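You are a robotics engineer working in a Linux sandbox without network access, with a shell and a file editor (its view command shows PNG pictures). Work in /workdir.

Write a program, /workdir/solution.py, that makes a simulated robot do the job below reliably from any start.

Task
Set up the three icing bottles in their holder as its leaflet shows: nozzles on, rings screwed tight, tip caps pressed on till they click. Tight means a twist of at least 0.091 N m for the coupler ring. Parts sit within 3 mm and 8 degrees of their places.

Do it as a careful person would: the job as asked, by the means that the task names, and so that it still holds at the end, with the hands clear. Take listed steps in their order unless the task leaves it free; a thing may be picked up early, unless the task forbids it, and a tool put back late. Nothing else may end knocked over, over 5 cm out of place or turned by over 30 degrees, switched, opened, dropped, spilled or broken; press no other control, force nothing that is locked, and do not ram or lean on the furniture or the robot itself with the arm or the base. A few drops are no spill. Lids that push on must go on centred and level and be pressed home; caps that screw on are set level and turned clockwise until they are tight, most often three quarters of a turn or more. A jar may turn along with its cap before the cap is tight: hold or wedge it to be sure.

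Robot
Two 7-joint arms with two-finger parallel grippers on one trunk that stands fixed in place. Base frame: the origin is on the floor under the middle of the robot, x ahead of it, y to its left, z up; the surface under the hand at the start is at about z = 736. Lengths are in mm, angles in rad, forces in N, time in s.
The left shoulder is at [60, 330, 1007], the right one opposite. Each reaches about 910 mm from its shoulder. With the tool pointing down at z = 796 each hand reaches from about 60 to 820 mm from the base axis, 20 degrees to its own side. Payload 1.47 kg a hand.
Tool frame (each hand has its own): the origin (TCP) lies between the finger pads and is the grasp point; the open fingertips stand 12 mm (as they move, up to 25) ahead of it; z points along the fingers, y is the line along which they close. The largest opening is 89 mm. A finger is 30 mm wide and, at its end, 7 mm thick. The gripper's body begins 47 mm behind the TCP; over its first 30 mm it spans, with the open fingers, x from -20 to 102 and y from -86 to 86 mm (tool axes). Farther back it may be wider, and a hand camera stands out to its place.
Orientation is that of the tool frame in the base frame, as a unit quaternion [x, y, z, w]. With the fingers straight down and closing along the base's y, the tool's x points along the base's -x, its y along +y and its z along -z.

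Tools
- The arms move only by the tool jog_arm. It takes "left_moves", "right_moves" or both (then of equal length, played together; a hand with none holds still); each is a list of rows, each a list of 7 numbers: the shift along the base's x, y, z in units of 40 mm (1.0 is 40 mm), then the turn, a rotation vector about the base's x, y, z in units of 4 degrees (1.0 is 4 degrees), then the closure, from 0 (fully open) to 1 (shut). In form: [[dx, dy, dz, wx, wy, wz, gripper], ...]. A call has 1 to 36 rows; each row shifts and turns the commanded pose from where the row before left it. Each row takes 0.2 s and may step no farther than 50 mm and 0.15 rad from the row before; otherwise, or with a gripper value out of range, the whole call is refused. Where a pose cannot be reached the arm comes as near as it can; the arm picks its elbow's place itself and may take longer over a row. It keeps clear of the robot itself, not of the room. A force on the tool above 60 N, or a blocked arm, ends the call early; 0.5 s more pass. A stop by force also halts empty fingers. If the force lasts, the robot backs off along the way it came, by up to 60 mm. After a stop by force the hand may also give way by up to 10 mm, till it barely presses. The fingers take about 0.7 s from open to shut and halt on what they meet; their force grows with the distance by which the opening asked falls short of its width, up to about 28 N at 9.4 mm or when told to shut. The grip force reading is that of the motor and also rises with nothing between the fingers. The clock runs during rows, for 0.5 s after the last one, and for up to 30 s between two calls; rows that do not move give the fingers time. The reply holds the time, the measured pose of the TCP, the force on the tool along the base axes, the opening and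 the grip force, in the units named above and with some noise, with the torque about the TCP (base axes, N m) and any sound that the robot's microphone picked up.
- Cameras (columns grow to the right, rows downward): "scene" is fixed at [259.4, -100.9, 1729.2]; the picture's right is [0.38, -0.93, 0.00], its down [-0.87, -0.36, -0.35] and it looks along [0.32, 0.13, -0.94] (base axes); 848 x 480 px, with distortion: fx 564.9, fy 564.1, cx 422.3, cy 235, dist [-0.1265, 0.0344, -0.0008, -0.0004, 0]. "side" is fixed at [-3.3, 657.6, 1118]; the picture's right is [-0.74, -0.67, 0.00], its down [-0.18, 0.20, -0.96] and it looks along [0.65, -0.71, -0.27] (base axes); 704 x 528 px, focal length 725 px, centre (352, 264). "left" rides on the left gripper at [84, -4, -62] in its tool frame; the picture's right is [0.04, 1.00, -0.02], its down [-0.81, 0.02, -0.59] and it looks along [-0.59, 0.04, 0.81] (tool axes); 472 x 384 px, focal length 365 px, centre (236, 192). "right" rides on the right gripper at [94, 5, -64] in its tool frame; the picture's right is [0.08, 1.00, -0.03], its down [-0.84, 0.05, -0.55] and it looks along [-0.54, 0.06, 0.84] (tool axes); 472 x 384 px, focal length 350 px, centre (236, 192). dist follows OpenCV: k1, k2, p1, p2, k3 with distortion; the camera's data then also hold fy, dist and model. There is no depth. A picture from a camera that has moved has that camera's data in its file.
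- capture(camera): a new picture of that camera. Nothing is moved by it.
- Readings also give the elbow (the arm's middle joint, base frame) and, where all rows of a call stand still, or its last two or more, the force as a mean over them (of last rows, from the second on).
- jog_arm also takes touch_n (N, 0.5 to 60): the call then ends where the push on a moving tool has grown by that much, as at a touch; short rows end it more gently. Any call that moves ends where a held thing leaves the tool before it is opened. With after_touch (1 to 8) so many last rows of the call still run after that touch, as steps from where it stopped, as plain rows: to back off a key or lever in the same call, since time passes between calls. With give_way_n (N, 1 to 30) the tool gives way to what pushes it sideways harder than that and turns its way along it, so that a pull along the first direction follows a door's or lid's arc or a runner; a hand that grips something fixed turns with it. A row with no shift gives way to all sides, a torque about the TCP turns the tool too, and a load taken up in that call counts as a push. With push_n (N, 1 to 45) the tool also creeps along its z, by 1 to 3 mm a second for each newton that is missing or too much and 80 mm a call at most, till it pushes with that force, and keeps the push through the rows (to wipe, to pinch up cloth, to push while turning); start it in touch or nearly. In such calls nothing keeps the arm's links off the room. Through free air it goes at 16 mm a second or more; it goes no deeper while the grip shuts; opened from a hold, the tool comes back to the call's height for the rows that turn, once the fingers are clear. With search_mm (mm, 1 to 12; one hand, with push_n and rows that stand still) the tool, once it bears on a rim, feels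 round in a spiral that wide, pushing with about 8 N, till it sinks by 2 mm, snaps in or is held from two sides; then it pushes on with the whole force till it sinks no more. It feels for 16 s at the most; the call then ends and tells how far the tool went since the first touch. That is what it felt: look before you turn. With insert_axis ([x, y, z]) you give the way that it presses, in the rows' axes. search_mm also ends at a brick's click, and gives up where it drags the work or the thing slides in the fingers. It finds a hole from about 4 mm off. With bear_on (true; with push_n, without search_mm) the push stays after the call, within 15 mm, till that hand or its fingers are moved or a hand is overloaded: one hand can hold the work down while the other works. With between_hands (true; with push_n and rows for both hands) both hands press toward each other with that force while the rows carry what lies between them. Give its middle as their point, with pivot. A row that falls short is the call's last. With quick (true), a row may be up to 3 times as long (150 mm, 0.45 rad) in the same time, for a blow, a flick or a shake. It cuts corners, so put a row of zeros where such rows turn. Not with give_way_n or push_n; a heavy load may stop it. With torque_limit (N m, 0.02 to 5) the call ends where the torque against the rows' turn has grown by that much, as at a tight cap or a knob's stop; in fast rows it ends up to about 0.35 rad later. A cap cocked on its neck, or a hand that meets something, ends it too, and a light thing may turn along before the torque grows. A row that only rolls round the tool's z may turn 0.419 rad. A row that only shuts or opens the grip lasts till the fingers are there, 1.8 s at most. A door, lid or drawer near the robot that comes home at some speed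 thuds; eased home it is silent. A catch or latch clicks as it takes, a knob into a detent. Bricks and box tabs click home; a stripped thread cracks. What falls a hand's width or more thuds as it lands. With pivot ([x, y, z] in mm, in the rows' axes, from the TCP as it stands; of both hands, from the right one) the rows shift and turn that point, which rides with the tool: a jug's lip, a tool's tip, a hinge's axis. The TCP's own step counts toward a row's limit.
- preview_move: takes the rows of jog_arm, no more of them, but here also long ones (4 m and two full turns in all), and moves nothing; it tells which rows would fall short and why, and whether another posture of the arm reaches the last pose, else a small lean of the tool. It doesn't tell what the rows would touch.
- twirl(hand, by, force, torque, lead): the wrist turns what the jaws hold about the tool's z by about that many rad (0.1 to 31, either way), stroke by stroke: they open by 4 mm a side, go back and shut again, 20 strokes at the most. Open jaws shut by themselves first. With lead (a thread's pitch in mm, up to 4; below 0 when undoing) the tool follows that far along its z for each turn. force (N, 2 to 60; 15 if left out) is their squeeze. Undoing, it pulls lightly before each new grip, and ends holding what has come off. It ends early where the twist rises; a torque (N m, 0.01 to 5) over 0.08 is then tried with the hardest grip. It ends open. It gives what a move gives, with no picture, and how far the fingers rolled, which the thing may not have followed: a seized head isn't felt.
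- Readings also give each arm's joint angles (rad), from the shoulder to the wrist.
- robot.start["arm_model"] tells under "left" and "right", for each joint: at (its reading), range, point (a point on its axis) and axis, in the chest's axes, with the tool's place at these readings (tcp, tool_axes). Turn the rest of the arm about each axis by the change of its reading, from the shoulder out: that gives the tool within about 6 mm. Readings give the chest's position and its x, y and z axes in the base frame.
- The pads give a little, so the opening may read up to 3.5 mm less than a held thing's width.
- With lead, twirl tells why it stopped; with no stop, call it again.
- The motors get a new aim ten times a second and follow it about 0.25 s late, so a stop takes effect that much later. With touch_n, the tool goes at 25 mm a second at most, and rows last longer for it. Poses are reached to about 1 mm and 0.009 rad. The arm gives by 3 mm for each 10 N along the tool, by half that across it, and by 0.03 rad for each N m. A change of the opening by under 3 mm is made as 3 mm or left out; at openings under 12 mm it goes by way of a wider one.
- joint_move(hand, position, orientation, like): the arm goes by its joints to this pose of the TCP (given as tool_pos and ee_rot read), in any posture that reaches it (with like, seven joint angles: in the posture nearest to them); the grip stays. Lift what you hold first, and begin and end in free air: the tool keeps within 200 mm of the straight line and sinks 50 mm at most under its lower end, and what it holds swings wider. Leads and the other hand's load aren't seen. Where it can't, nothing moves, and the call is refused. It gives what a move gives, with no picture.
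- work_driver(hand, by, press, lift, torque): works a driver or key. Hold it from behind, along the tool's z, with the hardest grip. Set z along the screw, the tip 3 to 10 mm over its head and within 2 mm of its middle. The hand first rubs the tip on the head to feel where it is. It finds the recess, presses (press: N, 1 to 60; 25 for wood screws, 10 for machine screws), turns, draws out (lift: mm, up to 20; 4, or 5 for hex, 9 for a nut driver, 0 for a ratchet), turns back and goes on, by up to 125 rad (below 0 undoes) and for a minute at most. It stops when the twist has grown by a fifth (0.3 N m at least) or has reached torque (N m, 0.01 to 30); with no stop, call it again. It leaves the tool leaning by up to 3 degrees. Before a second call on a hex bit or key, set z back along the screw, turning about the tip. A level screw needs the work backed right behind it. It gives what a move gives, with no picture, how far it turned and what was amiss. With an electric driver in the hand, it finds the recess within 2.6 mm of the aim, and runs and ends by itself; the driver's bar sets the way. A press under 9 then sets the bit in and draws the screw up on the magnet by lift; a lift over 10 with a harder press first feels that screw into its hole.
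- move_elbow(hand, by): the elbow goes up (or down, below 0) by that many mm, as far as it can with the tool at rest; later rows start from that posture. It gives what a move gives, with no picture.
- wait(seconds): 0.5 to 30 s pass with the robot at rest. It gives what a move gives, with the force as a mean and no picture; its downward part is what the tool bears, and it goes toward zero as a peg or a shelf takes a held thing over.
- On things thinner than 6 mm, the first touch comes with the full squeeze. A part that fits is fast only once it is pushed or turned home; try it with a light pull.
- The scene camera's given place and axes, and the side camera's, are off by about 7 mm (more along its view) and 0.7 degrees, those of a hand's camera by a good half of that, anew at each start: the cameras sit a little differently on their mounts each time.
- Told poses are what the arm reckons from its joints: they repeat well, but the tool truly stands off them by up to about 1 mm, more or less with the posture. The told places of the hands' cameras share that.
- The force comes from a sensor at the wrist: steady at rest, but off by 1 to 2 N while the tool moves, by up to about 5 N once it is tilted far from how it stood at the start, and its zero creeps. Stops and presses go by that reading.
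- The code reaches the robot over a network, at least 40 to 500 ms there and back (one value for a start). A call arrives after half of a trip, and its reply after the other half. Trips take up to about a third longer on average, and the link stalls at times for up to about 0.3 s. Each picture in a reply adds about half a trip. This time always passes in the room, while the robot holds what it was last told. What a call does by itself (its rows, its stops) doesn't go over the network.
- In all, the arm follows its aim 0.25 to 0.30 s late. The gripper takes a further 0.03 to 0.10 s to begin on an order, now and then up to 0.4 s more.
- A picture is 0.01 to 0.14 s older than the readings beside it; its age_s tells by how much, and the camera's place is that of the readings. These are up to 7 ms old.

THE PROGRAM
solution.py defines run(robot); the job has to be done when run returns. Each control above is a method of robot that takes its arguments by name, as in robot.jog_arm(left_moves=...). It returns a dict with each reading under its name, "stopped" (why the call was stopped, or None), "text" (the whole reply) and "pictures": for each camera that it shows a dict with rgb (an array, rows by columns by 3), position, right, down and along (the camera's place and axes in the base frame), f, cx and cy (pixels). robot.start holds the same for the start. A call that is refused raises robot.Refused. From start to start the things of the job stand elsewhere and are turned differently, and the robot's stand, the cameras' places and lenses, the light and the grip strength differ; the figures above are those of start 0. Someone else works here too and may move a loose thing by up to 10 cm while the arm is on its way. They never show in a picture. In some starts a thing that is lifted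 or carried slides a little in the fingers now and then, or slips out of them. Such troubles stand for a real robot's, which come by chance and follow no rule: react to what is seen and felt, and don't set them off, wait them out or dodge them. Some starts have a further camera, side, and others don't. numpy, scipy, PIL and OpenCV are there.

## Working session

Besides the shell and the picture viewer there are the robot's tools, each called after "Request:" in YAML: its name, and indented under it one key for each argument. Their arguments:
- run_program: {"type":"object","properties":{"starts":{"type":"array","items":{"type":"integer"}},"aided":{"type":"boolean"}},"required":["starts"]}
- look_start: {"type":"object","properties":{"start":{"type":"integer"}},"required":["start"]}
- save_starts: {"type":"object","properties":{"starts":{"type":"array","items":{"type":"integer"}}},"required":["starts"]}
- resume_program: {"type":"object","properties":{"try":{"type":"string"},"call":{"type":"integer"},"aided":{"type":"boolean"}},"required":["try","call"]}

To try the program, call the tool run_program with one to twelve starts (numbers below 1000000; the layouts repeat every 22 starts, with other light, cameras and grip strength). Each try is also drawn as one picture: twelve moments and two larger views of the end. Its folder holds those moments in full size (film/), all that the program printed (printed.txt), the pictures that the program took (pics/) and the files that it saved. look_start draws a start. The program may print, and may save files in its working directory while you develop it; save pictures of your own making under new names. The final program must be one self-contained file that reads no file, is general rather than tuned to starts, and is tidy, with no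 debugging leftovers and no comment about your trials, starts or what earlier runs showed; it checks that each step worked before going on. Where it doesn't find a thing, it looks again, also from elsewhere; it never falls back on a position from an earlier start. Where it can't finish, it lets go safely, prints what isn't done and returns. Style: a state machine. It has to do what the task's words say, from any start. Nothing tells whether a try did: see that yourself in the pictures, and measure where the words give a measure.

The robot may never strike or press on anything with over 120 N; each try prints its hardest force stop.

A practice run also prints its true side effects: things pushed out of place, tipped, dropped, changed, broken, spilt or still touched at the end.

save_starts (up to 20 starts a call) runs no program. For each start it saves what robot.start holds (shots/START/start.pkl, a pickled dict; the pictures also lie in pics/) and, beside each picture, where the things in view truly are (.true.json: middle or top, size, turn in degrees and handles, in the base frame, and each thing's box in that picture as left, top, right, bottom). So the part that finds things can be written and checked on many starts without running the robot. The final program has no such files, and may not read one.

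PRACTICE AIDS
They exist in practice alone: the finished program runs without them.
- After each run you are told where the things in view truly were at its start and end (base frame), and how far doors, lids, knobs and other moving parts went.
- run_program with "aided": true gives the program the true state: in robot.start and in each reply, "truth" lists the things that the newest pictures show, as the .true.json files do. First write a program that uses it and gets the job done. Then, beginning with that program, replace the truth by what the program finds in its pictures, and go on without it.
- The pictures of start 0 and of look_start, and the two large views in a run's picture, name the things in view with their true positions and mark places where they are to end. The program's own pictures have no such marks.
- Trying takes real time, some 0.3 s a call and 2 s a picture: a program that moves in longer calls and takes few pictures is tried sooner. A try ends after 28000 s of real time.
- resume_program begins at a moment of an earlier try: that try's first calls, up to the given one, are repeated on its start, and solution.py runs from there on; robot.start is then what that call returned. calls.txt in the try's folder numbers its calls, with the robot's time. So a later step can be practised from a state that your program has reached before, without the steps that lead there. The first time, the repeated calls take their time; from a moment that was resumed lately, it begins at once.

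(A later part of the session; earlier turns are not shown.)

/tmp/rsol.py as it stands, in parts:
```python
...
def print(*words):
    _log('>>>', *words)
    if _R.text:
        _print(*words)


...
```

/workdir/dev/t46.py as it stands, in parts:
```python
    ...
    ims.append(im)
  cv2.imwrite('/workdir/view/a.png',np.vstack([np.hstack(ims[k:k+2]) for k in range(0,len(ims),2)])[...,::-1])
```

Request:
run_program:
  starts: [76,77,78,79,80,81,82,83,84,85,86,87]
  aided: false

```text
start 76: the program ran to its end; ended at 885 s after 405 calls; force stops 0; side effects: none; picture: runs/036_start76/film.png
truly, at the start (base frame, mm): bottle holder middle [651.0, -28.0, 755.0], turned -20.0 degrees; pink icing bottle middle [711.0, 296.0, 796.0], turned -160.0 degrees; star nozzle middle [567.0, -321.0, 762.0], turned 101.0 degrees; blue icing bottle middle [827.0, 253.0, 796.0], turned 108.0 degrees; writing nozzle middle [661.0, -335.0, 762.0], turned -139.0 degrees; green icing bottle middle [696.0, 405.0, 788.0], turned -17.0 degrees; leaf nozzle middle [760.0, -177.0, 754.0], turned -100.0 degrees; coupler ring middle [537.0, -260.0, 754.0], turned 40.0 degrees; pink tip cap middle [589.0, -205.0, 756.0], turned 165.0 degrees; coupler ring middle [707.0, -156.0, 750.0], turned -109.0 degrees; blue tip cap middle [565.0, -175.0, 756.0], turned 57.0 degrees; coupler ring middle [611.0, -332.0, 754.0], turned -124.0 degrees; green tip cap middle [550.0, -194.0, 756.0], turned -146.0 degrees; nozzle board middle [611.0, -264.0, 743.0], turned -93.0 degrees; tea towel middle [446.0, -531.0, 759.0], its own corners [[580.0, -544.0, 739.0], [520.0, -482.0, 739.0], [308.0, -557.0, 739.0], [412.0, -540.0, 766.0]], 21% lying open; bottle board middle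 [721.0, 265.0, 742.0], turned -89.0 degrees
truly, at the end (base frame, mm): bottle holder middle [652.0, -28.0, 755.0], turned -21.0 degrees; pink icing bottle middle [580.0, 7.0, 796.0], turned 158.0 degrees; star nozzle middle [580.0, 7.0, 852.0], turned 127.0 degrees; blue icing bottle middle [655.0, -21.0, 796.0], turned 68.0 degrees; writing nozzle middle [654.0, -22.0, 852.0], turned -127.0 degrees; green icing bottle middle [729.0, -49.0, 796.0], turned -22.0 degrees; leaf nozzle middle [729.0, -50.0, 852.0], turned -51.0 degrees; coupler ring middle [655.0, -21.0, 833.0], turned -104.0 degrees; pink tip cap middle [580.0, 7.0, 863.0], turned 179.0 degrees; coupler ring middle [580.0, 7.0, 833.0], turned -65.0 degrees; blue tip cap middle [654.0, -22.0, 863.0], turned 14.0 degrees; coupler ring middle [729.0, -49.0, 833.0], turned 90.0 degrees; green tip cap middle [729.0, -50.0, 863.0], turned -117.0 degrees; tea towel middle [446.0, -531.0, 759.0], its own corners [[580.0, -544.0, 739.0], [520.0, -482.0, 739.0], [308.0, -557.0, 739.0], [412.0, -540.0, 766.0]], 21% lying open; nozzle board middle [611.0, -264.0, 743.0], turned -93.0 degrees
Done: the three bottles stand in the holder with their nozzles, tight rings and clicked caps.

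start 77: the program ran to its end; ended at 1070 s after 541 calls; force stops 0; side effects: none; picture: runs/036_start77/film.png
truly, at the start (base frame, mm): bottle holder middle [605.0, 76.0, 749.0], turned -9.0 degrees; blue icing bottle middle [617.0, 472.0, 781.0], turned -112.0 degrees; star nozzle middle [708.0, -237.0, 740.0], turned 82.0 degrees; green icing bottle middle [488.0, 321.0, 781.0], turned -162.0 degrees; writing nozzle middle [480.0, -117.0, 748.0], turned -105.0 degrees; pink icing bottle middle [799.0, 421.0, 753.0], turned -98.0 degrees; leaf nozzle middle [693.0, -84.0, 756.0], turned 96.0 degrees; coupler ring middle [506.0, -301.0, 741.0], turned -104.0 degrees; blue tip cap middle [630.0, -226.0, 750.0], turned 170.0 degrees; coupler ring middle [608.0, -134.0, 748.0], turned -97.0 degrees; green tip cap middle [521.0, -201.0, 750.0], turned 130.0 degrees; coupler ring middle [576.0, -218.0, 748.0], turned -147.0 degrees; pink tip cap middle [638.0, -274.0, 742.0], turned 58.0 degrees; nozzle board middle [597.0, -164.0, 737.0], turned -93.0 degrees; tea towel middle [441.0, -472.0, 754.0], its own corners [[575.0, -467.0, 734.0], [508.0, -414.0, 734.0], [308.0, -517.0, 734.0], [408.0, -486.0, 761.0]], 21% lying open; bottle board middle [624.0, 333.0, 738.0], turned -79.0 degrees
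truly, at the end (base frame, mm): bottle holder middle [606.0, 77.0, 749.0], turned -7.0 degrees; blue icing bottle middle [531.0, 93.0, 789.0], turned -99.0 degrees; star nozzle middle [530.0, 93.0, 843.0], turned -137.0 degrees; green icing bottle middle [607.0, 83.0, 789.0], turned 173.0 degrees; writing nozzle middle [606.0, 83.0, 843.0], turned -67.0 degrees; pink icing bottle middle [683.0, 74.0, 789.0], turned 81.0 degrees; leaf nozzle middle [683.0, 74.0, 843.0], turned 104.0 degrees; coupler ring middle [531.0, 93.0, 825.0], turned 110.0 degrees; blue tip cap middle [530.0, 93.0, 854.0], turned -150.0 degrees; coupler ring middle [683.0, 74.0, 825.0], turned 94.0 degrees; green tip cap middle [606.0, 83.0, 854.0], turned 142.0 degrees; coupler ring middle [607.0, 83.0, 825.0], turned 55.0 degrees; pink tip cap middle [683.0, 74.0, 854.0], turned 156.0 degrees; tea towel middle [441.0, -472.0, 754.0], its own corners [[575.0, -467.0, 734.0], [508.0, -414.0, 734.0], [308.0, -517.0, 734.0], [408.0, -486.0, 761.0]], 21% lying open; pink t-shirt middle [478.0, 699.0, 765.0], its own corners (two of the hem, then the upper outer ends) [[557.0, 700.0, 735.0], [485.0, 695.0, 735.0], [433.0, 799.0, 735.0], [529.0, 620.0, 735.0]], the middle of its top edge [395.0, 726.0, 738.0], 20% lying open; bottle board middle [624.0, 333.0, 738.0], turned -79.0 degrees
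Done: the three bottles stand in the holder with their nozzles, tight rings and clicked caps.

start 78: the program ran to its end; ended at 733 s after 409 calls; force stops 0; side effects: none; picture: runs/036_start78/film.png
truly, at the start (base frame, mm): bottle holder middle [638.0, 25.0, 758.0], turned -163.0 degrees; blue icing bottle middle [784.0, 231.0, 801.0], turned -50.0 degrees; star nozzle middle [701.0, -142.0, 757.0], turned -99.0 degrees; green icing bottle middle [702.0, 355.0, 801.0], turned 171.0 degrees; writing nozzle middle [683.0, -209.0, 765.0], turned -8.0 degrees; pink icing bottle middle [835.0, 329.0, 801.0], turned -155.0 degrees; leaf nozzle middle [563.0, -301.0, 765.0], turned 116.0 degrees; coupler ring middle [566.0, -336.0, 756.0], turned 84.0 degrees; blue tip cap middle [727.0, -361.0, 750.0], turned -51.0 degrees; coupler ring middle [719.0, -239.0, 756.0], turned 173.0 degrees; green tip cap middle [781.0, -174.0, 750.0], turned -160.0 degrees; coupler ring middle [671.0, -277.0, 756.0], turned 75.0 degrees; pink tip cap middle [731.0, -296.0, 758.0], turned 18.0 degrees; tea towel middle [478.0, -533.0, 761.0], its own corners [[613.0, -540.0, 742.0], [550.0, -481.0, 742.0], [342.0, -565.0, 742.0], [444.0, -543.0, 768.0]], 21% lying open
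truly, at the end (base frame, mm): bottle holder middle [640.0, 24.0, 758.0], turned -166.0 degrees; blue icing bottle middle [722.0, 37.0, 800.0], turned 12.0 degrees; star nozzle middle [722.0, 37.0, 858.0], turned -77.0 degrees; green icing bottle middle [641.0, 18.0, 800.0], turned -168.0 degrees; writing nozzle middle [641.0, 18.0, 858.0], turned 14.0 degrees; pink icing bottle middle [561.0, -2.0, 800.0], turned 101.0 degrees; leaf nozzle middle [561.0, -3.0, 858.0], turned -138.0 degrees; coupler ring middle [561.0, -2.0, 839.0], turned -3.0 degrees; blue tip cap middle [722.0, 37.0, 870.0], turned 21.0 degrees; coupler ring middle [722.0, 37.0, 839.0], turned 94.0 degrees; green tip cap middle [641.0, 18.0, 870.0], turned 175.0 degrees; coupler ring middle [641.0, 18.0, 839.0], turned -8.0 degrees; pink tip cap middle [561.0, -3.0, 870.0], turned 42.0 degrees; tea towel middle [478.0, -533.0, 761.0], its own corners [[613.0, -540.0, 742.0], [550.0, -481.0, 742.0], [342.0, -565.0, 742.0], [444.0, -543.0, 768.0]], 21% lying open
take: the gold nozzle is not where it was
Done: the three bottles stand in the holder with their nozzles, tight rings and clicked caps.

start 79: the program ran to its end; ended at 727 s after 404 calls; force stops 0; side effects: none; picture: runs/036_start79/film.png
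truly, at the start (base frame, mm): bottle holder middle [651.0, -8.0, 767.0], turned -5.0 degrees; pink icing bottle middle [768.0, 308.0, 810.0], turned 123.0 degrees; star nozzle middle [627.0, -172.0, 774.0], turned 48.0 degrees; green icing bottle middle [646.0, 187.0, 810.0], turned 49.0 degrees; writing nozzle middle [754.0, -177.0, 774.0], turned 48.0 degrees; blue icing bottle middle [663.0, 321.0, 810.0], turned -144.0 degrees; leaf nozzle middle [741.0, -347.0, 774.0], turned 118.0 degrees; coupler ring middle [677.0, -203.0, 765.0], turned 34.0 degrees; pink tip cap middle [702.0, -286.0, 767.0], turned -148.0 degrees; coupler ring middle [644.0, -248.0, 765.0], turned 41.0 degrees; green tip cap middle [758.0, -232.0, 767.0], turned 115.0 degrees; coupler ring middle [627.0, -309.0, 765.0], turned -28.0 degrees; blue tip cap middle [598.0, -238.0, 767.0], turned -168.0 degrees; nozzle board middle [657.0, -255.0, 753.0], turned -97.0 degrees; tea towel middle [478.0, -550.0, 769.0], its own corners [[612.0, -560.0, 750.0], [551.0, -500.0, 750.0], [341.0, -580.0, 750.0], [444.0, -560.0, 777.0]], 21% lying open; bottle board middle [764.0, 263.0, 753.0], turned -92.0 degrees
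truly, at the end (base frame, mm): bottle holder middle [651.0, -13.0, 767.0], turned -5.0 degrees; pink icing bottle middle [568.0, 3.0, 810.0], turned 85.0 degrees; star nozzle middle [568.0, 3.0, 870.0], turned 66.0 degrees; green icing bottle middle [652.0, -6.0, 810.0], turned 84.0 degrees; writing nozzle middle [652.0, -6.0, 870.0], turned 65.0 degrees; blue icing bottle middle [736.0, -14.0, 810.0], turned 174.0 degrees; leaf nozzle middle [736.0, -14.0, 870.0], turned 163.0 degrees; coupler ring middle [736.0, -14.0, 850.0], turned 109.0 degrees; pink tip cap middle [568.0, 3.0, 882.0], turned -118.0 degrees; coupler ring middle [568.0, 3.0, 850.0], turned 158.0 degrees; green tip cap middle [652.0, -6.0, 882.0], turned 142.0 degrees; coupler ring middle [652.0, -6.0, 850.0], turned 88.0 degrees; blue tip cap middle [736.0, -14.0, 883.0], turned 161.0 degrees; tea towel middle [478.0, -550.0, 769.0], its own corners [[612.0, -560.0, 750.0], [551.0, -500.0, 750.0], [341.0, -580.0, 750.0], [444.0, -560.0, 777.0]], 21% lying open
Done: the three bottles stand in the holder with their nozzles, tight rings and clicked caps.

start 80: the program ran to its end; ended at 875 s after 411 calls; force stops 0; side effects: none; picture: runs/036_start80/film.png
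truly, at the start (base frame, mm): bottle holder middle [620.0, -50.0, 751.0], turned 166.0 degrees; pink icing bottle middle [776.0, 305.0, 795.0], turned 126.0 degrees; star nozzle middle [714.0, -232.0, 758.0], turned 144.0 degrees; blue icing bottle middle [758.0, 204.0, 795.0], turned 42.0 degrees; writing nozzle middle [713.0, -391.0, 750.0], turned -20.0 degrees; green icing bottle middle [556.0, 275.0, 787.0], turned -99.0 degrees; leaf nozzle middle [734.0, -195.0, 758.0], turned 33.0 degrees; coupler ring middle [676.0, -160.0, 749.0], turned 122.0 degrees; pink tip cap middle [579.0, -258.0, 750.0], turned 77.0 degrees; coupler ring middle [637.0, -215.0, 749.0], turned -95.0 degrees; blue tip cap middle [707.0, -282.0, 750.0], turned 160.0 degrees; coupler ring middle [660.0, -269.0, 749.0], turned 39.0 degrees; green tip cap middle [595.0, -174.0, 750.0], turned -140.0 degrees; nozzle board middle [669.0, -229.0, 737.0], turned -105.0 degrees; tea towel middle [460.0, -574.0, 753.0], its own corners [[594.0, -582.0, 734.0], [532.0, -523.0, 734.0], [323.0, -607.0, 734.0], [426.0, -585.0, 760.0]], 21% lying open
truly, at the end (base frame, mm): bottle holder middle [620.0, -50.0, 751.0], turned 165.0 degrees; pink icing bottle middle [702.0, -79.0, 795.0], turned 164.0 degrees; star nozzle middle [702.0, -79.0, 857.0], turned 155.0 degrees; blue icing bottle middle [618.0, -57.0, 795.0], turned 74.0 degrees; writing nozzle middle [618.0, -57.0, 857.0], turned 10.0 degrees; green icing bottle middle [534.0, -35.0, 795.0], turned -107.0 degrees; leaf nozzle middle [534.0, -35.0, 857.0], turned 17.0 degrees; coupler ring middle [618.0, -57.0, 836.0], turned 19.0 degrees; pink tip cap middle [702.0, -79.0, 869.0], turned 85.0 degrees; coupler ring middle [534.0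, -35.0, 836.0], turned -175.0 degrees; blue tip cap middle [618.0, -57.0, 869.0], turned 169.0 degrees; coupler ring middle [702.0, -79.0, 836.0], turned -39.0 degrees; green tip cap middle [534.0, -35.0, 869.0], turned -119.0 degrees; tea towel middle [460.0, -574.0, 753.0], its own corners [[594.0, -582.0, 734.0], [532.0, -523.0, 734.0], [323.0, -607.0, 734.0], [426.0, -585.0, 760.0]], 21% lying open; pink t-shirt middle [607.0, 588.0, 764.0], its own corners (two of the hem, then the upper outer ends) [[686.0, 582.0, 734.0], [613.0, 584.0, 734.0], [572.0, 692.0, 734.0], [651.0, 504.0, 734.0]], the middle of its top edge [527.0, 622.0, 738.0], 20% lying open
take: the white ring is not where it was
Done: the three bottles stand in the holder with their nozzles, tight rings and clicked caps.

start 81: the program ran to its end; ended at 803 s after 406 calls; force stops 0; side effects: none; picture: runs/036_start81/film.png
truly, at the start (base frame, mm): bottle holder middle [623.0, -38.0, 764.0], turned -168.0 degrees; pink icing bottle middle [749.0, 267.0, 806.0], turned -4.0 degrees; star nozzle middle [625.0, -259.0, 771.0], turned -25.0 degrees; green icing bottle middle [692.0, 380.0, 798.0], turned 99.0 degrees; writing nozzle middle [600.0, -337.0, 771.0], turned 51.0 degrees; blue icing bottle middle [785.0, 202.0, 806.0], turned -144.0 degrees; leaf nozzle middle [665.0, -313.0, 771.0], turned -148.0 degrees; coupler ring middle [662.0, -203.0, 763.0], turned 64.0 degrees; pink tip cap middle [756.0, -315.0, 756.0], turned -88.0 degrees; coupler ring middle [557.0, -253.0, 763.0], turned -149.0 degrees; green tip cap middle [698.0, -254.0, 764.0], turned -176.0 degrees; coupler ring middle [716.0, -374.0, 760.0], turned 73.0 degrees; blue tip cap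 middle [573.0, -193.0, 764.0], turned -84.0 degrees; nozzle board middle [635.0, -270.0, 751.0], turned -95.0 degrees; tea towel middle [448.0, -551.0, 767.0], its own corners [[581.0, -571.0, 747.0], [524.0, -506.0, 747.0], [309.0, -571.0, 747.0], [413.0, -558.0, 774.0]], 21% lying open
truly, at the end (base frame, mm): bottle holder middle [624.0, -37.0, 764.0], turned -168.0 degrees; pink icing bottle middle [706.0, -27.0, 806.0], turned 9.0 degrees; star nozzle middle [706.0, -28.0, 864.0], turned -7.0 degrees; green icing bottle middle [625.0, -44.0, 806.0], turned 99.0 degrees; writing nozzle middle [626.0, -44.0, 864.0], turned 72.0 degrees; blue icing bottle middle [545.0, -60.0, 806.0], turned -170.0 degrees; leaf nozzle middle [544.0, -60.0, 864.0], turned -127.0 degrees; coupler ring middle [625.0, -44.0, 845.0], turned -123.0 degrees; pink tip cap middle [706.0, -28.0, 876.0], turned -66.0 degrees; coupler ring middle [706.0, -27.0, 845.0], turned 23.0 degrees; green tip cap middle [626.0, -44.0, 876.0], turned -156.0 degrees; coupler ring middle [545.0, -60.0, 845.0], turned -55.0 degrees; blue tip cap middle [544.0, -60.0, 876.0], turned -75.0 degrees; tea towel middle [448.0, -551.0, 767.0], its own corners [[581.0, -571.0, 747.0], [524.0, -506.0, 747.0], [309.0, -571.0, 747.0], [413.0, -558.0, 774.0]], 21% lying open
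Done: the three bottles stand in the holder with their nozzles, tight rings and clicked caps.

start 82: the program ran to its end; ended at 957 s after 443 calls; force stops 0; side effects: none; picture: runs/036_start82/film.png
truly, at the start (base frame, mm): bottle holder middle [508.0, 15.0, 747.0], turned 156.0 degrees; green icing bottle middle [437.0, 311.0, 781.0], turned -128.0 degrees; star nozzle middle [563.0, -377.0, 754.0], turned -146.0 degrees; blue icing bottle middle [588.0, 230.0, 789.0], turned 34.0 degrees; writing nozzle middle [679.0, -368.0, 754.0], turned 148.0 degrees; pink icing bottle middle [450.0, 186.0, 789.0], turned -23.0 degrees; leaf nozzle middle [545.0, -242.0, 754.0], turned -160.0 degrees; coupler ring middle [694.0, -213.0, 746.0], turned 30.0 degrees; green tip cap middle [535.0, -326.0, 747.0], turned -171.0 degrees; coupler ring middle [648.0, -280.0, 746.0], turned 91.0 degrees; blue tip cap middle [520.0, -187.0, 747.0], turned 61.0 degrees; coupler ring middle [663.0, -334.0, 746.0], turned -14.0 degrees; pink tip cap middle [508.0, -264.0, 747.0], turned -16.0 degrees; bottle board middle [578.0, 222.0, 734.0], turned -105.0 degrees; bottle leaflet middle [839.0, 61.0, 863.0], turned -92.0 degrees; nozzle board middle [601.0, -293.0, 734.0], turned -94.0 degrees
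truly, at the end (base frame, mm): bottle holder middle [508.0, 16.0, 747.0], turned 156.0 degrees; green icing bottle middle [581.0, -23.0, 789.0], turned -114.0 degrees; star nozzle middle [580.0, -23.0, 847.0], turned -109.0 degrees; blue icing bottle middle [506.0, 9.0, 789.0], turned 65.0 degrees; writing nozzle middle [506.0, 9.0, 847.0], turned -128.0 degrees; pink icing bottle middle [431.0, 42.0, 789.0], turned -25.0 degrees; leaf nozzle middle [431.0, 42.0, 847.0], turned -126.0 degrees; coupler ring middle [506.0, 9.0, 827.0], turned -57.0 degrees; green tip cap middle [580.0, -23.0, 858.0], turned -134.0 degrees; coupler ring middle [431.0, 42.0, 827.0], turned 3.0 degrees; blue tip cap middle [506.0, 9.0, 858.0], turned 86.0 degrees; coupler ring middle [581.0, -23.0, 827.0], turned -99.0 degrees; pink tip cap middle [431.0, 42.0, 858.0], turned 22.0 degrees; pink t-shirt middle [436.0, 578.0, 762.0], its own corners (two of the hem, then the upper outer ends) [[515.0, 583.0, 732.0], [443.0, 574.0, 732.0], [387.0, 676.0, 731.0], [491.0, 501.0, 731.0]], the middle of its top edge [352.0, 601.0, 735.0], 20% lying open; tea towel middle [453.0, -594.0, 751.0], its own corners [[587.0, -582.0, 731.0], [517.0, -532.0, 731.0], [322.0, -645.0, 731.0], [421.0, -609.0, 758.0]], 21% lying open; nozzle board middle [601.0, -293.0, 734.0], turned -94.0 degrees
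Done: the three bottles stand in the holder with their nozzles, tight rings and clicked caps.

start 83: the program ran to its end; ended at 777 s after 393 calls; force stops 0; side effects: none; picture: runs/036_start83/film.png
truly, at the start (base frame, mm): bottle holder middle [638.0, 140.0, 757.0], turned -142.0 degrees; pink icing bottle middle [597.0, 357.0, 798.0], turned 147.0 degrees; star nozzle middle [650.0, -22.0, 756.0], turned -9.0 degrees; green icing bottle middle [634.0, 419.0, 798.0], turned 40.0 degrees; writing nozzle middle [608.0, -173.0, 764.0], turned -53.0 degrees; blue icing bottle middle [539.0, 426.0, 798.0], turned -136.0 degrees; leaf nozzle middle [749.0, -191.0, 756.0], turned -71.0 degrees; coupler ring middle [590.0, -81.0, 756.0], turned 73.0 degrees; pink tip cap middle [584.0, -218.0, 757.0], turned 87.0 degrees; coupler ring middle [694.0, -137.0, 756.0], turned -11.0 degrees; green tip cap middle [641.0, -108.0, 757.0], turned 169.0 degrees; coupler ring middle [651.0, -212.0, 756.0], turned -26.0 degrees; blue tip cap middle [696.0, -23.0, 749.0], turned -40.0 degrees; nozzle board middle [638.0, -163.0, 745.0], turned -96.0 degrees; tea towel middle [502.0, -444.0, 761.0], its own corners [[636.0, -430.0, 741.0], [565.0, -382.0, 741.0], [373.0, -498.0, 741.0], [470.0, -460.0, 768.0]], 21% lying open; bottle board middle [624.0, 414.0, 745.0], turned -85.0 degrees
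truly, at the end (base frame, mm): bottle holder middle [638.0, 139.0, 757.0], turned -142.0 degrees; pink icing bottle middle [704.0, 183.0, 797.0], turned -144.0 degrees; star nozzle middle [705.0, 183.0, 853.0], turned 2.0 degrees; green icing bottle middle [642.0, 134.0, 797.0], turned -54.0 degrees; writing nozzle middle [642.0, 133.0, 853.0], turned -52.0 degrees; blue icing bottle middle [580.0, 85.0, 797.0], turned -144.0 degrees; leaf nozzle middle [580.0, 85.0, 853.0], turned -33.0 degrees; coupler ring middle [580.0, 85.0, 834.0], turned -55.0 degrees; pink tip cap middle [705.0, 183.0, 864.0], turned 111.0 degrees; coupler ring middle [642.0, 134.0, 834.0], turned -118.0 degrees; green tip cap middle [642.0, 133.0, 864.0], turned 158.0 degrees; coupler ring middle [704.0, 183.0, 834.0], turned -143.0 degrees; blue tip cap middle [580.0, 85.0, 864.0], turned -28.0 degrees; tea towel middle [502.0, -444.0, 761.0], its own corners [[636.0, -430.0, 741.0], [565.0, -382.0, 741.0], [373.0, -498.0, 741.0], [470.0, -460.0, 768.0]], 21% lying open; bottle board middle [624.0, 414.0, 745.0], turned -85.0 degrees; pink t-shirt middle [463.0, 727.0, 772.0], its own corners (two of the hem, then the upper outer ends) [[542.0, 733.0, 742.0], [471.0, 724.0, 742.0], [412.0, 825.0, 742.0], [520.0, 651.0, 742.0]], the middle of its top edge [379.0, 748.0, 745.0], 20% lying open
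Done: the three bottles stand in the holder with their nozzles, tight rings and clicked caps.

start 84: the program ran to its end; ended at 902 s after 499 calls; force stops 0; side effects: none; picture: runs/036_start84/film.png
truly, at the start (base frame, mm): bottle holder middle [588.0, 12.0, 757.0], turned 118.0 degrees; green icing bottle middle [603.0, 404.0, 792.0], turned -123.0 degrees; star nozzle middle [738.0, -165.0, 747.0], turned 59.0 degrees; pink icing bottle middle [626.0, 288.0, 800.0], turned 14.0 degrees; writing nozzle middle [678.0, -269.0, 764.0], turned -73.0 degrees; blue icing bottle middle [698.0, 394.0, 792.0], turned -12.0 degrees; leaf nozzle middle [734.0, -235.0, 756.0], turned 145.0 degrees; coupler ring middle [619.0, -148.0, 755.0], turned -31.0 degrees; green tip cap middle [599.0, -355.0, 749.0], turned -171.0 degrees; coupler ring middle [646.0, -200.0, 755.0], turned -77.0 degrees; pink tip cap middle [530.0, -312.0, 756.0], turned 90.0 degrees; coupler ring middle [559.0, -270.0, 755.0], turned -4.0 degrees; blue tip cap middle [539.0, -165.0, 756.0], turned 142.0 degrees; nozzle board middle [618.0, -236.0, 743.0], turned -92.0 degrees
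truly, at the end (base frame, mm): bottle holder middle [588.0, 12.0, 757.0], turned 118.0 degrees; green icing bottle middle [622.0, -65.0, 800.0], turned -153.0 degrees; star nozzle middle [621.0, -65.0, 859.0], turned -139.0 degrees; pink icing bottle middle [582.0, 8.0, 800.0], turned -64.0 degrees; writing nozzle middle [582.0, 8.0, 859.0], turned -44.0 degrees; blue icing bottle middle [542.0, 82.0, 800.0], turned -64.0 degrees; leaf nozzle middle [542.0, 81.0, 859.0], turned -168.0 degrees; coupler ring middle [622.0, -65.0, 839.0], turned -66.0 degrees; green tip cap middle [621.0, -65.0, 870.0], turned -147.0 degrees; coupler ring middle [582.0, 8.0, 839.0], turned -156.0 degrees; pink tip cap middle [582.0, 8.0, 870.0], turned 122.0 degrees; coupler ring middle [542.0, 82.0, 839.0], turned -59.0 degrees; blue tip cap middle [542.0, 81.0, 870.0], turned 171.0 degrees; tea towel middle [462.0, -548.0, 760.0], its own corners [[597.0, -546.0, 741.0], [530.0, -491.0, 741.0], [328.0, -590.0, 741.0], [429.0, -561.0, 767.0]], 21% lying open; pink t-shirt middle [530.0, 622.0, 771.0], its own corners (two of the hem, then the upper outer ends) [[609.0, 621.0, 741.0], [537.0, 618.0, 741.0], [488.0, 724.0, 741.0], [579.0, 541.0, 741.0]], the middle of its top edge [448.0, 651.0, 745.0], 20% lying open
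Done: the three bottles stand in the holder with their nozzles, tight rings and clicked caps.

start 85: the program ran to its end; ended at 735 s after 400 calls; force stops 0; side effects: none; picture: runs/036_start85/film.png
truly, at the start (base frame, mm): bottle holder middle [645.0, 123.0, 756.0], turned 13.0 degrees; green icing bottle middle [605.0, 360.0, 797.0], turned -72.0 degrees; star nozzle middle [768.0, -40.0, 755.0], turned -129.0 degrees; pink icing bottle middle [650.0, 326.0, 797.0], turned 168.0 degrees; writing nozzle middle [598.0, -128.0, 763.0], turned -150.0 degrees; blue icing bottle middle [520.0, 327.0, 797.0], turned -16.0 degrees; leaf nozzle middle [718.0, -31.0, 763.0], turned 147.0 degrees; coupler ring middle [636.0, -113.0, 755.0], turned -69.0 degrees; green tip cap middle [686.0, -48.0, 757.0], turned 46.0 degrees; coupler ring middle [712.0, -142.0, 755.0], turned 175.0 degrees; pink tip cap middle [595.0, -198.0, 757.0], turned -167.0 degrees; coupler ring middle [659.0, -212.0, 755.0], turned -81.0 degrees; blue tip cap middle [610.0, -233.0, 757.0], turned -137.0 degrees; bottle board middle [606.0, 383.0, 744.0], turned -53.0 degrees
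truly, at the end (base frame, mm): bottle holder middle [645.0, 123.0, 756.0], turned 13.0 degrees; green icing bottle middle [567.0, 111.0, 796.0], turned -77.0 degrees; star nozzle middle [567.0, 111.0, 852.0], turned -108.0 degrees; pink icing bottle middle [644.0, 129.0, 796.0], turned -169.0 degrees; writing nozzle middle [643.0, 129.0, 852.0], turned -128.0 degrees; blue icing bottle middle [720.0, 147.0, 796.0], turned 12.0 degrees; leaf nozzle middle [721.0, 148.0, 852.0], turned 156.0 degrees; coupler ring middle [567.0, 111.0, 833.0], turned -149.0 degrees; green tip cap middle [567.0, 111.0, 863.0], turned 54.0 degrees; coupler ring middle [644.0, 129.0, 833.0], turned 72.0 degrees; pink tip cap middle [643.0, 129.0, 863.0], turned -136.0 degrees; coupler ring middle [720.0, 147.0, 833.0], turned -104.0 degrees; blue tip cap middle [721.0, 148.0, 863.0], turned -99.0 degrees; tea towel middle [557.0, -464.0, 760.0], its own corners [[690.0, -442.0, 741.0], [616.0, -398.0, 741.0], [431.0, -526.0, 741.0], [526.0, -482.0, 768.0]], 21% lying open; bottle board middle [606.0, 383.0, 744.0], turned -53.0 degrees; pink t-shirt middle [447.0, 702.0, 772.0], its own corners (two of the hem, then the upper outer ends) [[525.0, 713.0, 741.0], [454.0, 699.0, 741.0], [390.0, 796.0, 741.0], [508.0, 630.0, 741.0]], the middle of its top edge [361.0, 718.0, 745.0], 20% lying open
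Done: the three bottles stand in the holder with their nozzles, tight rings and clicked caps.

start 86: the program ran to its end; ended at 671 s after 393 calls; force stops 0; side effects: none; picture: runs/036_start86/film.png
truly, at the start (base frame, mm): bottle holder middle [644.0, -53.0, 762.0], turned 6.0 degrees; blue icing bottle middle [595.0, 259.0, 806.0], turned -114.0 degrees; star nozzle middle [735.0, -373.0, 769.0], turned 22.0 degrees; green icing bottle middle [713.0, 223.0, 806.0], turned 108.0 degrees; writing nozzle middle [749.0, -243.0, 769.0], turned 149.0 degrees; pink icing bottle middle [758.0, 156.0, 806.0], turned -70.0 degrees; leaf nozzle middle [688.0, -361.0, 769.0], turned 159.0 degrees; coupler ring middle [575.0, -283.0, 760.0], turned -130.0 degrees; blue tip cap middle [727.0, -326.0, 762.0], turned 41.0 degrees; coupler ring middle [664.0, -264.0, 760.0], turned -20.0 degrees; green tip cap middle [607.0, -173.0, 762.0], turned 92.0 degrees; coupler ring middle [644.0, -327.0, 760.0], turned -8.0 degrees; pink tip cap middle [614.0, -256.0, 762.0], turned 109.0 degrees; nozzle board middle [664.0, -276.0, 748.0], turned -106.0 degrees
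truly, at the end (base frame, mm): bottle holder middle [644.0, -53.0, 762.0], turned 6.0 degrees; blue icing bottle middle [556.0, -55.0, 807.0], turned -85.0 degrees; star nozzle middle [556.0, -55.0, 869.0], turned 43.0 degrees; green icing bottle middle [643.0, -46.0, 807.0], turned -175.0 degrees; writing nozzle middle [643.0, -47.0, 869.0], turned 164.0 degrees; pink icing bottle middle [730.0, -37.0, 807.0], turned -86.0 degrees; leaf nozzle middle [729.0, -37.0, 869.0], turned -164.0 degrees; coupler ring middle [730.0, -37.0, 848.0], turned 127.0 degrees; blue tip cap middle [556.0, -55.0, 881.0], turned 70.0 degrees; coupler ring middle [556.0, -55.0, 848.0], turned -123.0 degrees; green tip cap middle [643.0, -47.0, 881.0], turned 96.0 degrees; coupler ring middle [643.0, -46.0, 848.0], turned -110.0 degrees; pink tip cap middle [729.0, -37.0, 881.0], turned 148.0 degrees; pink t-shirt middle [547.0, 571.0, 776.0], its own corners (two of the hem, then the upper outer ends) [[626.0, 573.0, 745.0], [554.0, 567.0, 745.0], [500.0, 670.0, 745.0], [600.0, 492.0, 745.0]], the middle of its top edge [463.0, 596.0, 749.0], 20% lying open; tea towel middle [532.0, -601.0, 764.0], its own corners [[666.0, -593.0, 745.0], [597.0, -542.0, 745.0], [400.0, -649.0, 745.0], [499.0, -615.0, 772.0]], 21% lying open
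take: the pink cap is not where it was
Done: the three bottles stand in the holder with their nozzles, tight rings and clicked caps.

start 87: the program ran to its end; ended at 913 s after 432 calls; force stops 0; side effects: none; picture: runs/036_start87/film.png
truly, at the start (base frame, mm): bottle holder middle [599.0, -18.0, 754.0], turned -116.0 degrees; pink icing bottle middle [673.0, 188.0, 797.0], turned -78.0 degrees; star nozzle middle [831.0, -214.0, 762.0], turned -70.0 degrees; blue icing bottle middle [605.0, 386.0, 759.0], turned -76.0 degrees; writing nozzle middle [736.0, -383.0, 762.0], turned -93.0 degrees; green icing bottle middle [548.0, 349.0, 790.0], turned -95.0 degrees; leaf nozzle middle [826.0, -270.0, 762.0], turned -174.0 degrees; coupler ring middle [735.0, -227.0, 753.0], turned 112.0 degrees; pink tip cap middle [685.0, -263.0, 754.0], turned -84.0 degrees; coupler ring middle [639.0, -362.0, 753.0], turned -75.0 degrees; blue tip cap middle [656.0, -206.0, 754.0], turned -100.0 degrees; coupler ring middle [767.0, -318.0, 753.0], turned -99.0 degrees; green tip cap middle [722.0, -337.0, 754.0], turned -114.0 degrees; bottle board middle [631.0, 215.0, 740.0], turned -96.0 degrees; nozzle board middle [739.0, -287.0, 741.0], turned -95.0 degrees; tea towel middle [629.0, -613.0, 757.0], its own corners [[761.0, -585.0, 737.0], [685.0, -544.0, 737.0], [506.0, -681.0, 737.0], [599.0, -632.0, 764.0]], 21% lying open
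truly, at the end (base frame, mm): bottle holder middle [599.0, -18.0, 754.0], turned -116.0 degrees; pink icing bottle middle [643.0, 56.0, 798.0], turned -118.0 degrees; star nozzle middle [643.0, 57.0, 859.0], turned -43.0 degrees; blue icing bottle middle [606.0, -21.0, 798.0], turned -27.0 degrees; writing nozzle middle [606.0, -21.0, 859.0], turned -55.0 degrees; green icing bottle middle [569.0, -98.0, 798.0], turned -117.0 degrees; leaf nozzle middle [568.0, -98.0, 859.0], turned -160.0 degrees; coupler ring middle [569.0, -98.0, 839.0], turned -31.0 degrees; pink tip cap middle [643.0, 57.0, 871.0], turned -69.0 degrees; coupler ring middle [643.0, 56.0, 839.0], turned 153.0 degrees; blue tip cap middle [606.0, -21.0, 871.0], turned -85.0 degrees; coupler ring middle [606.0, -21.0, 839.0], turned 129.0 degrees; green tip cap middle [568.0, -98.0, 871.0], turned -87.0 degrees; pink t-shirt middle [464.0, 547.0, 768.0], its own corners (two of the hem, then the upper outer ends) [[542.0, 562.0, 738.0], [472.0, 544.0, 738.0], [403.0, 638.0, 738.0], [528.0, 478.0, 738.0]], the middle of its top edge [378.0, 559.0, 742.0], 20% lying open
study: the green bottle is not where it seemed to be
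Done: the three bottles stand in the holder with their nozzles, tight rings and clicked caps.
```

```bash
cd /workdir/dev; cmp ../solution.py ../runs/036_start87/solution.py && echo same; cat > /tmp/m2.py <<'E'
import glob,os,cv2,numpy as np
rows=[]
for s in (78,80,86,87):
    F=sorted(glob.glob(f'/workdir/runs/036_start{s}/pics/*_scene.png'),key=lambda f:int(os.path.basename(f).split('_')[0])); print(s,[os.path.basename(f) for f in F])
    E=sorted(glob.glob(f'/workdir/runs/036_start{s}/film/*.png')); r=[]
    for f in (F[1],F[-1],[e for e in E if cv2.imread(e).shape[1]>600][-1]):
        im=cv2.resize(cv2.imread(f),(848,480))[60:310,270:700].copy(); cv2.putText(im,f'{s} {os.path.basename(f)}',(3,14),0,.5,(0,255,255)); r.append(im)
    rows.append(np.hstack(r))
cv2.imwrite('/workdir/view/a.png',np.vstack(rows))
E
python3 /tmp/m2.py
```

```text
same
78 ['000_scene.png', '004_scene.png', '046_scene.png']
80 ['000_scene.png', '004_scene.png', '048_scene.png']
86 ['000_scene.png', '004_scene.png', '046_scene.png']
87 ['000_scene.png', '004_scene.png', '045_scene.png']
```

View /workdir/view/a.png

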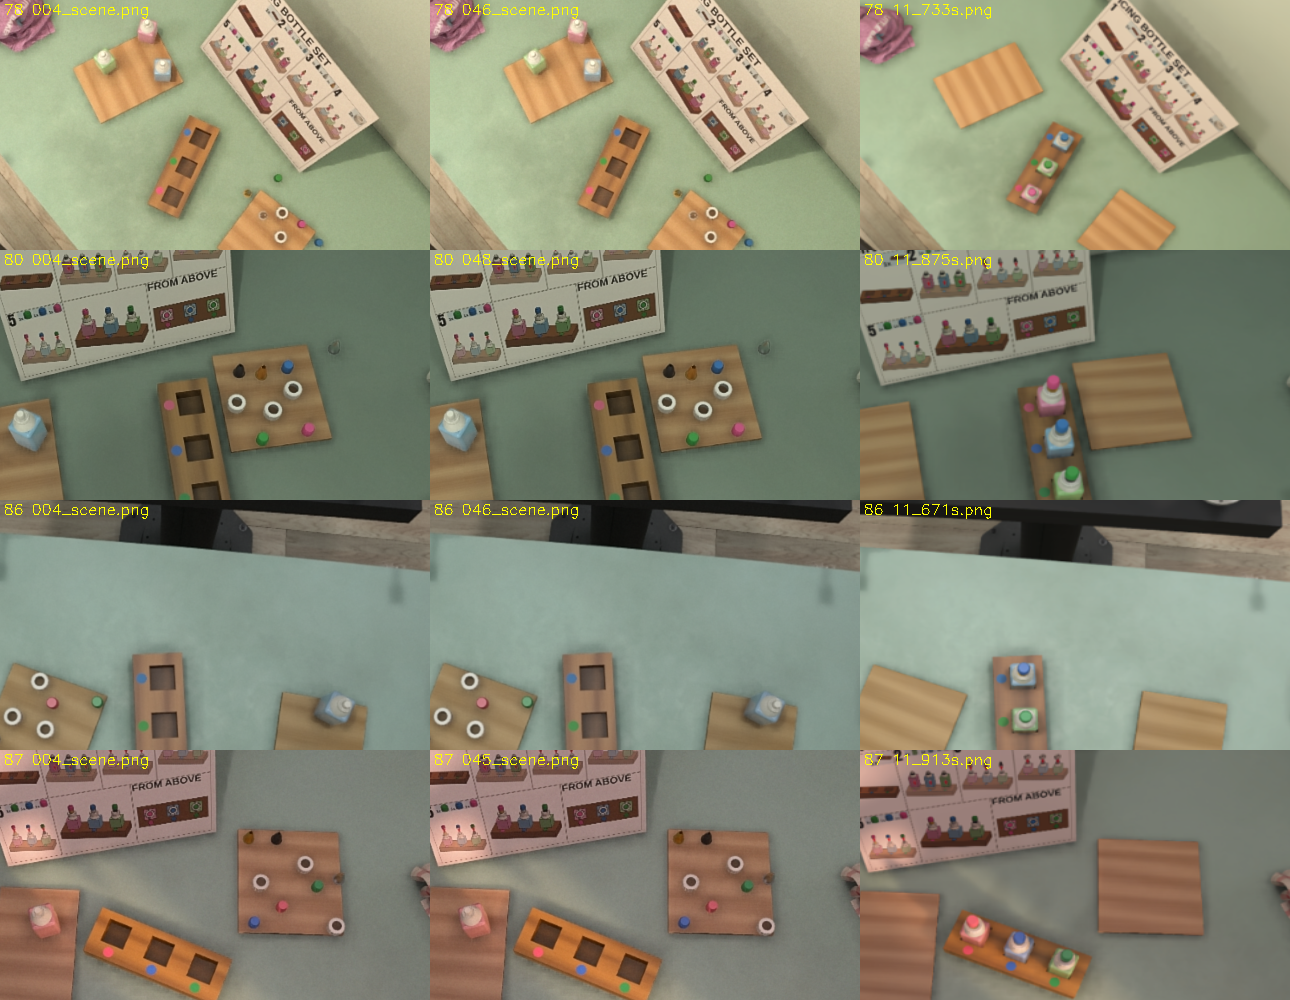

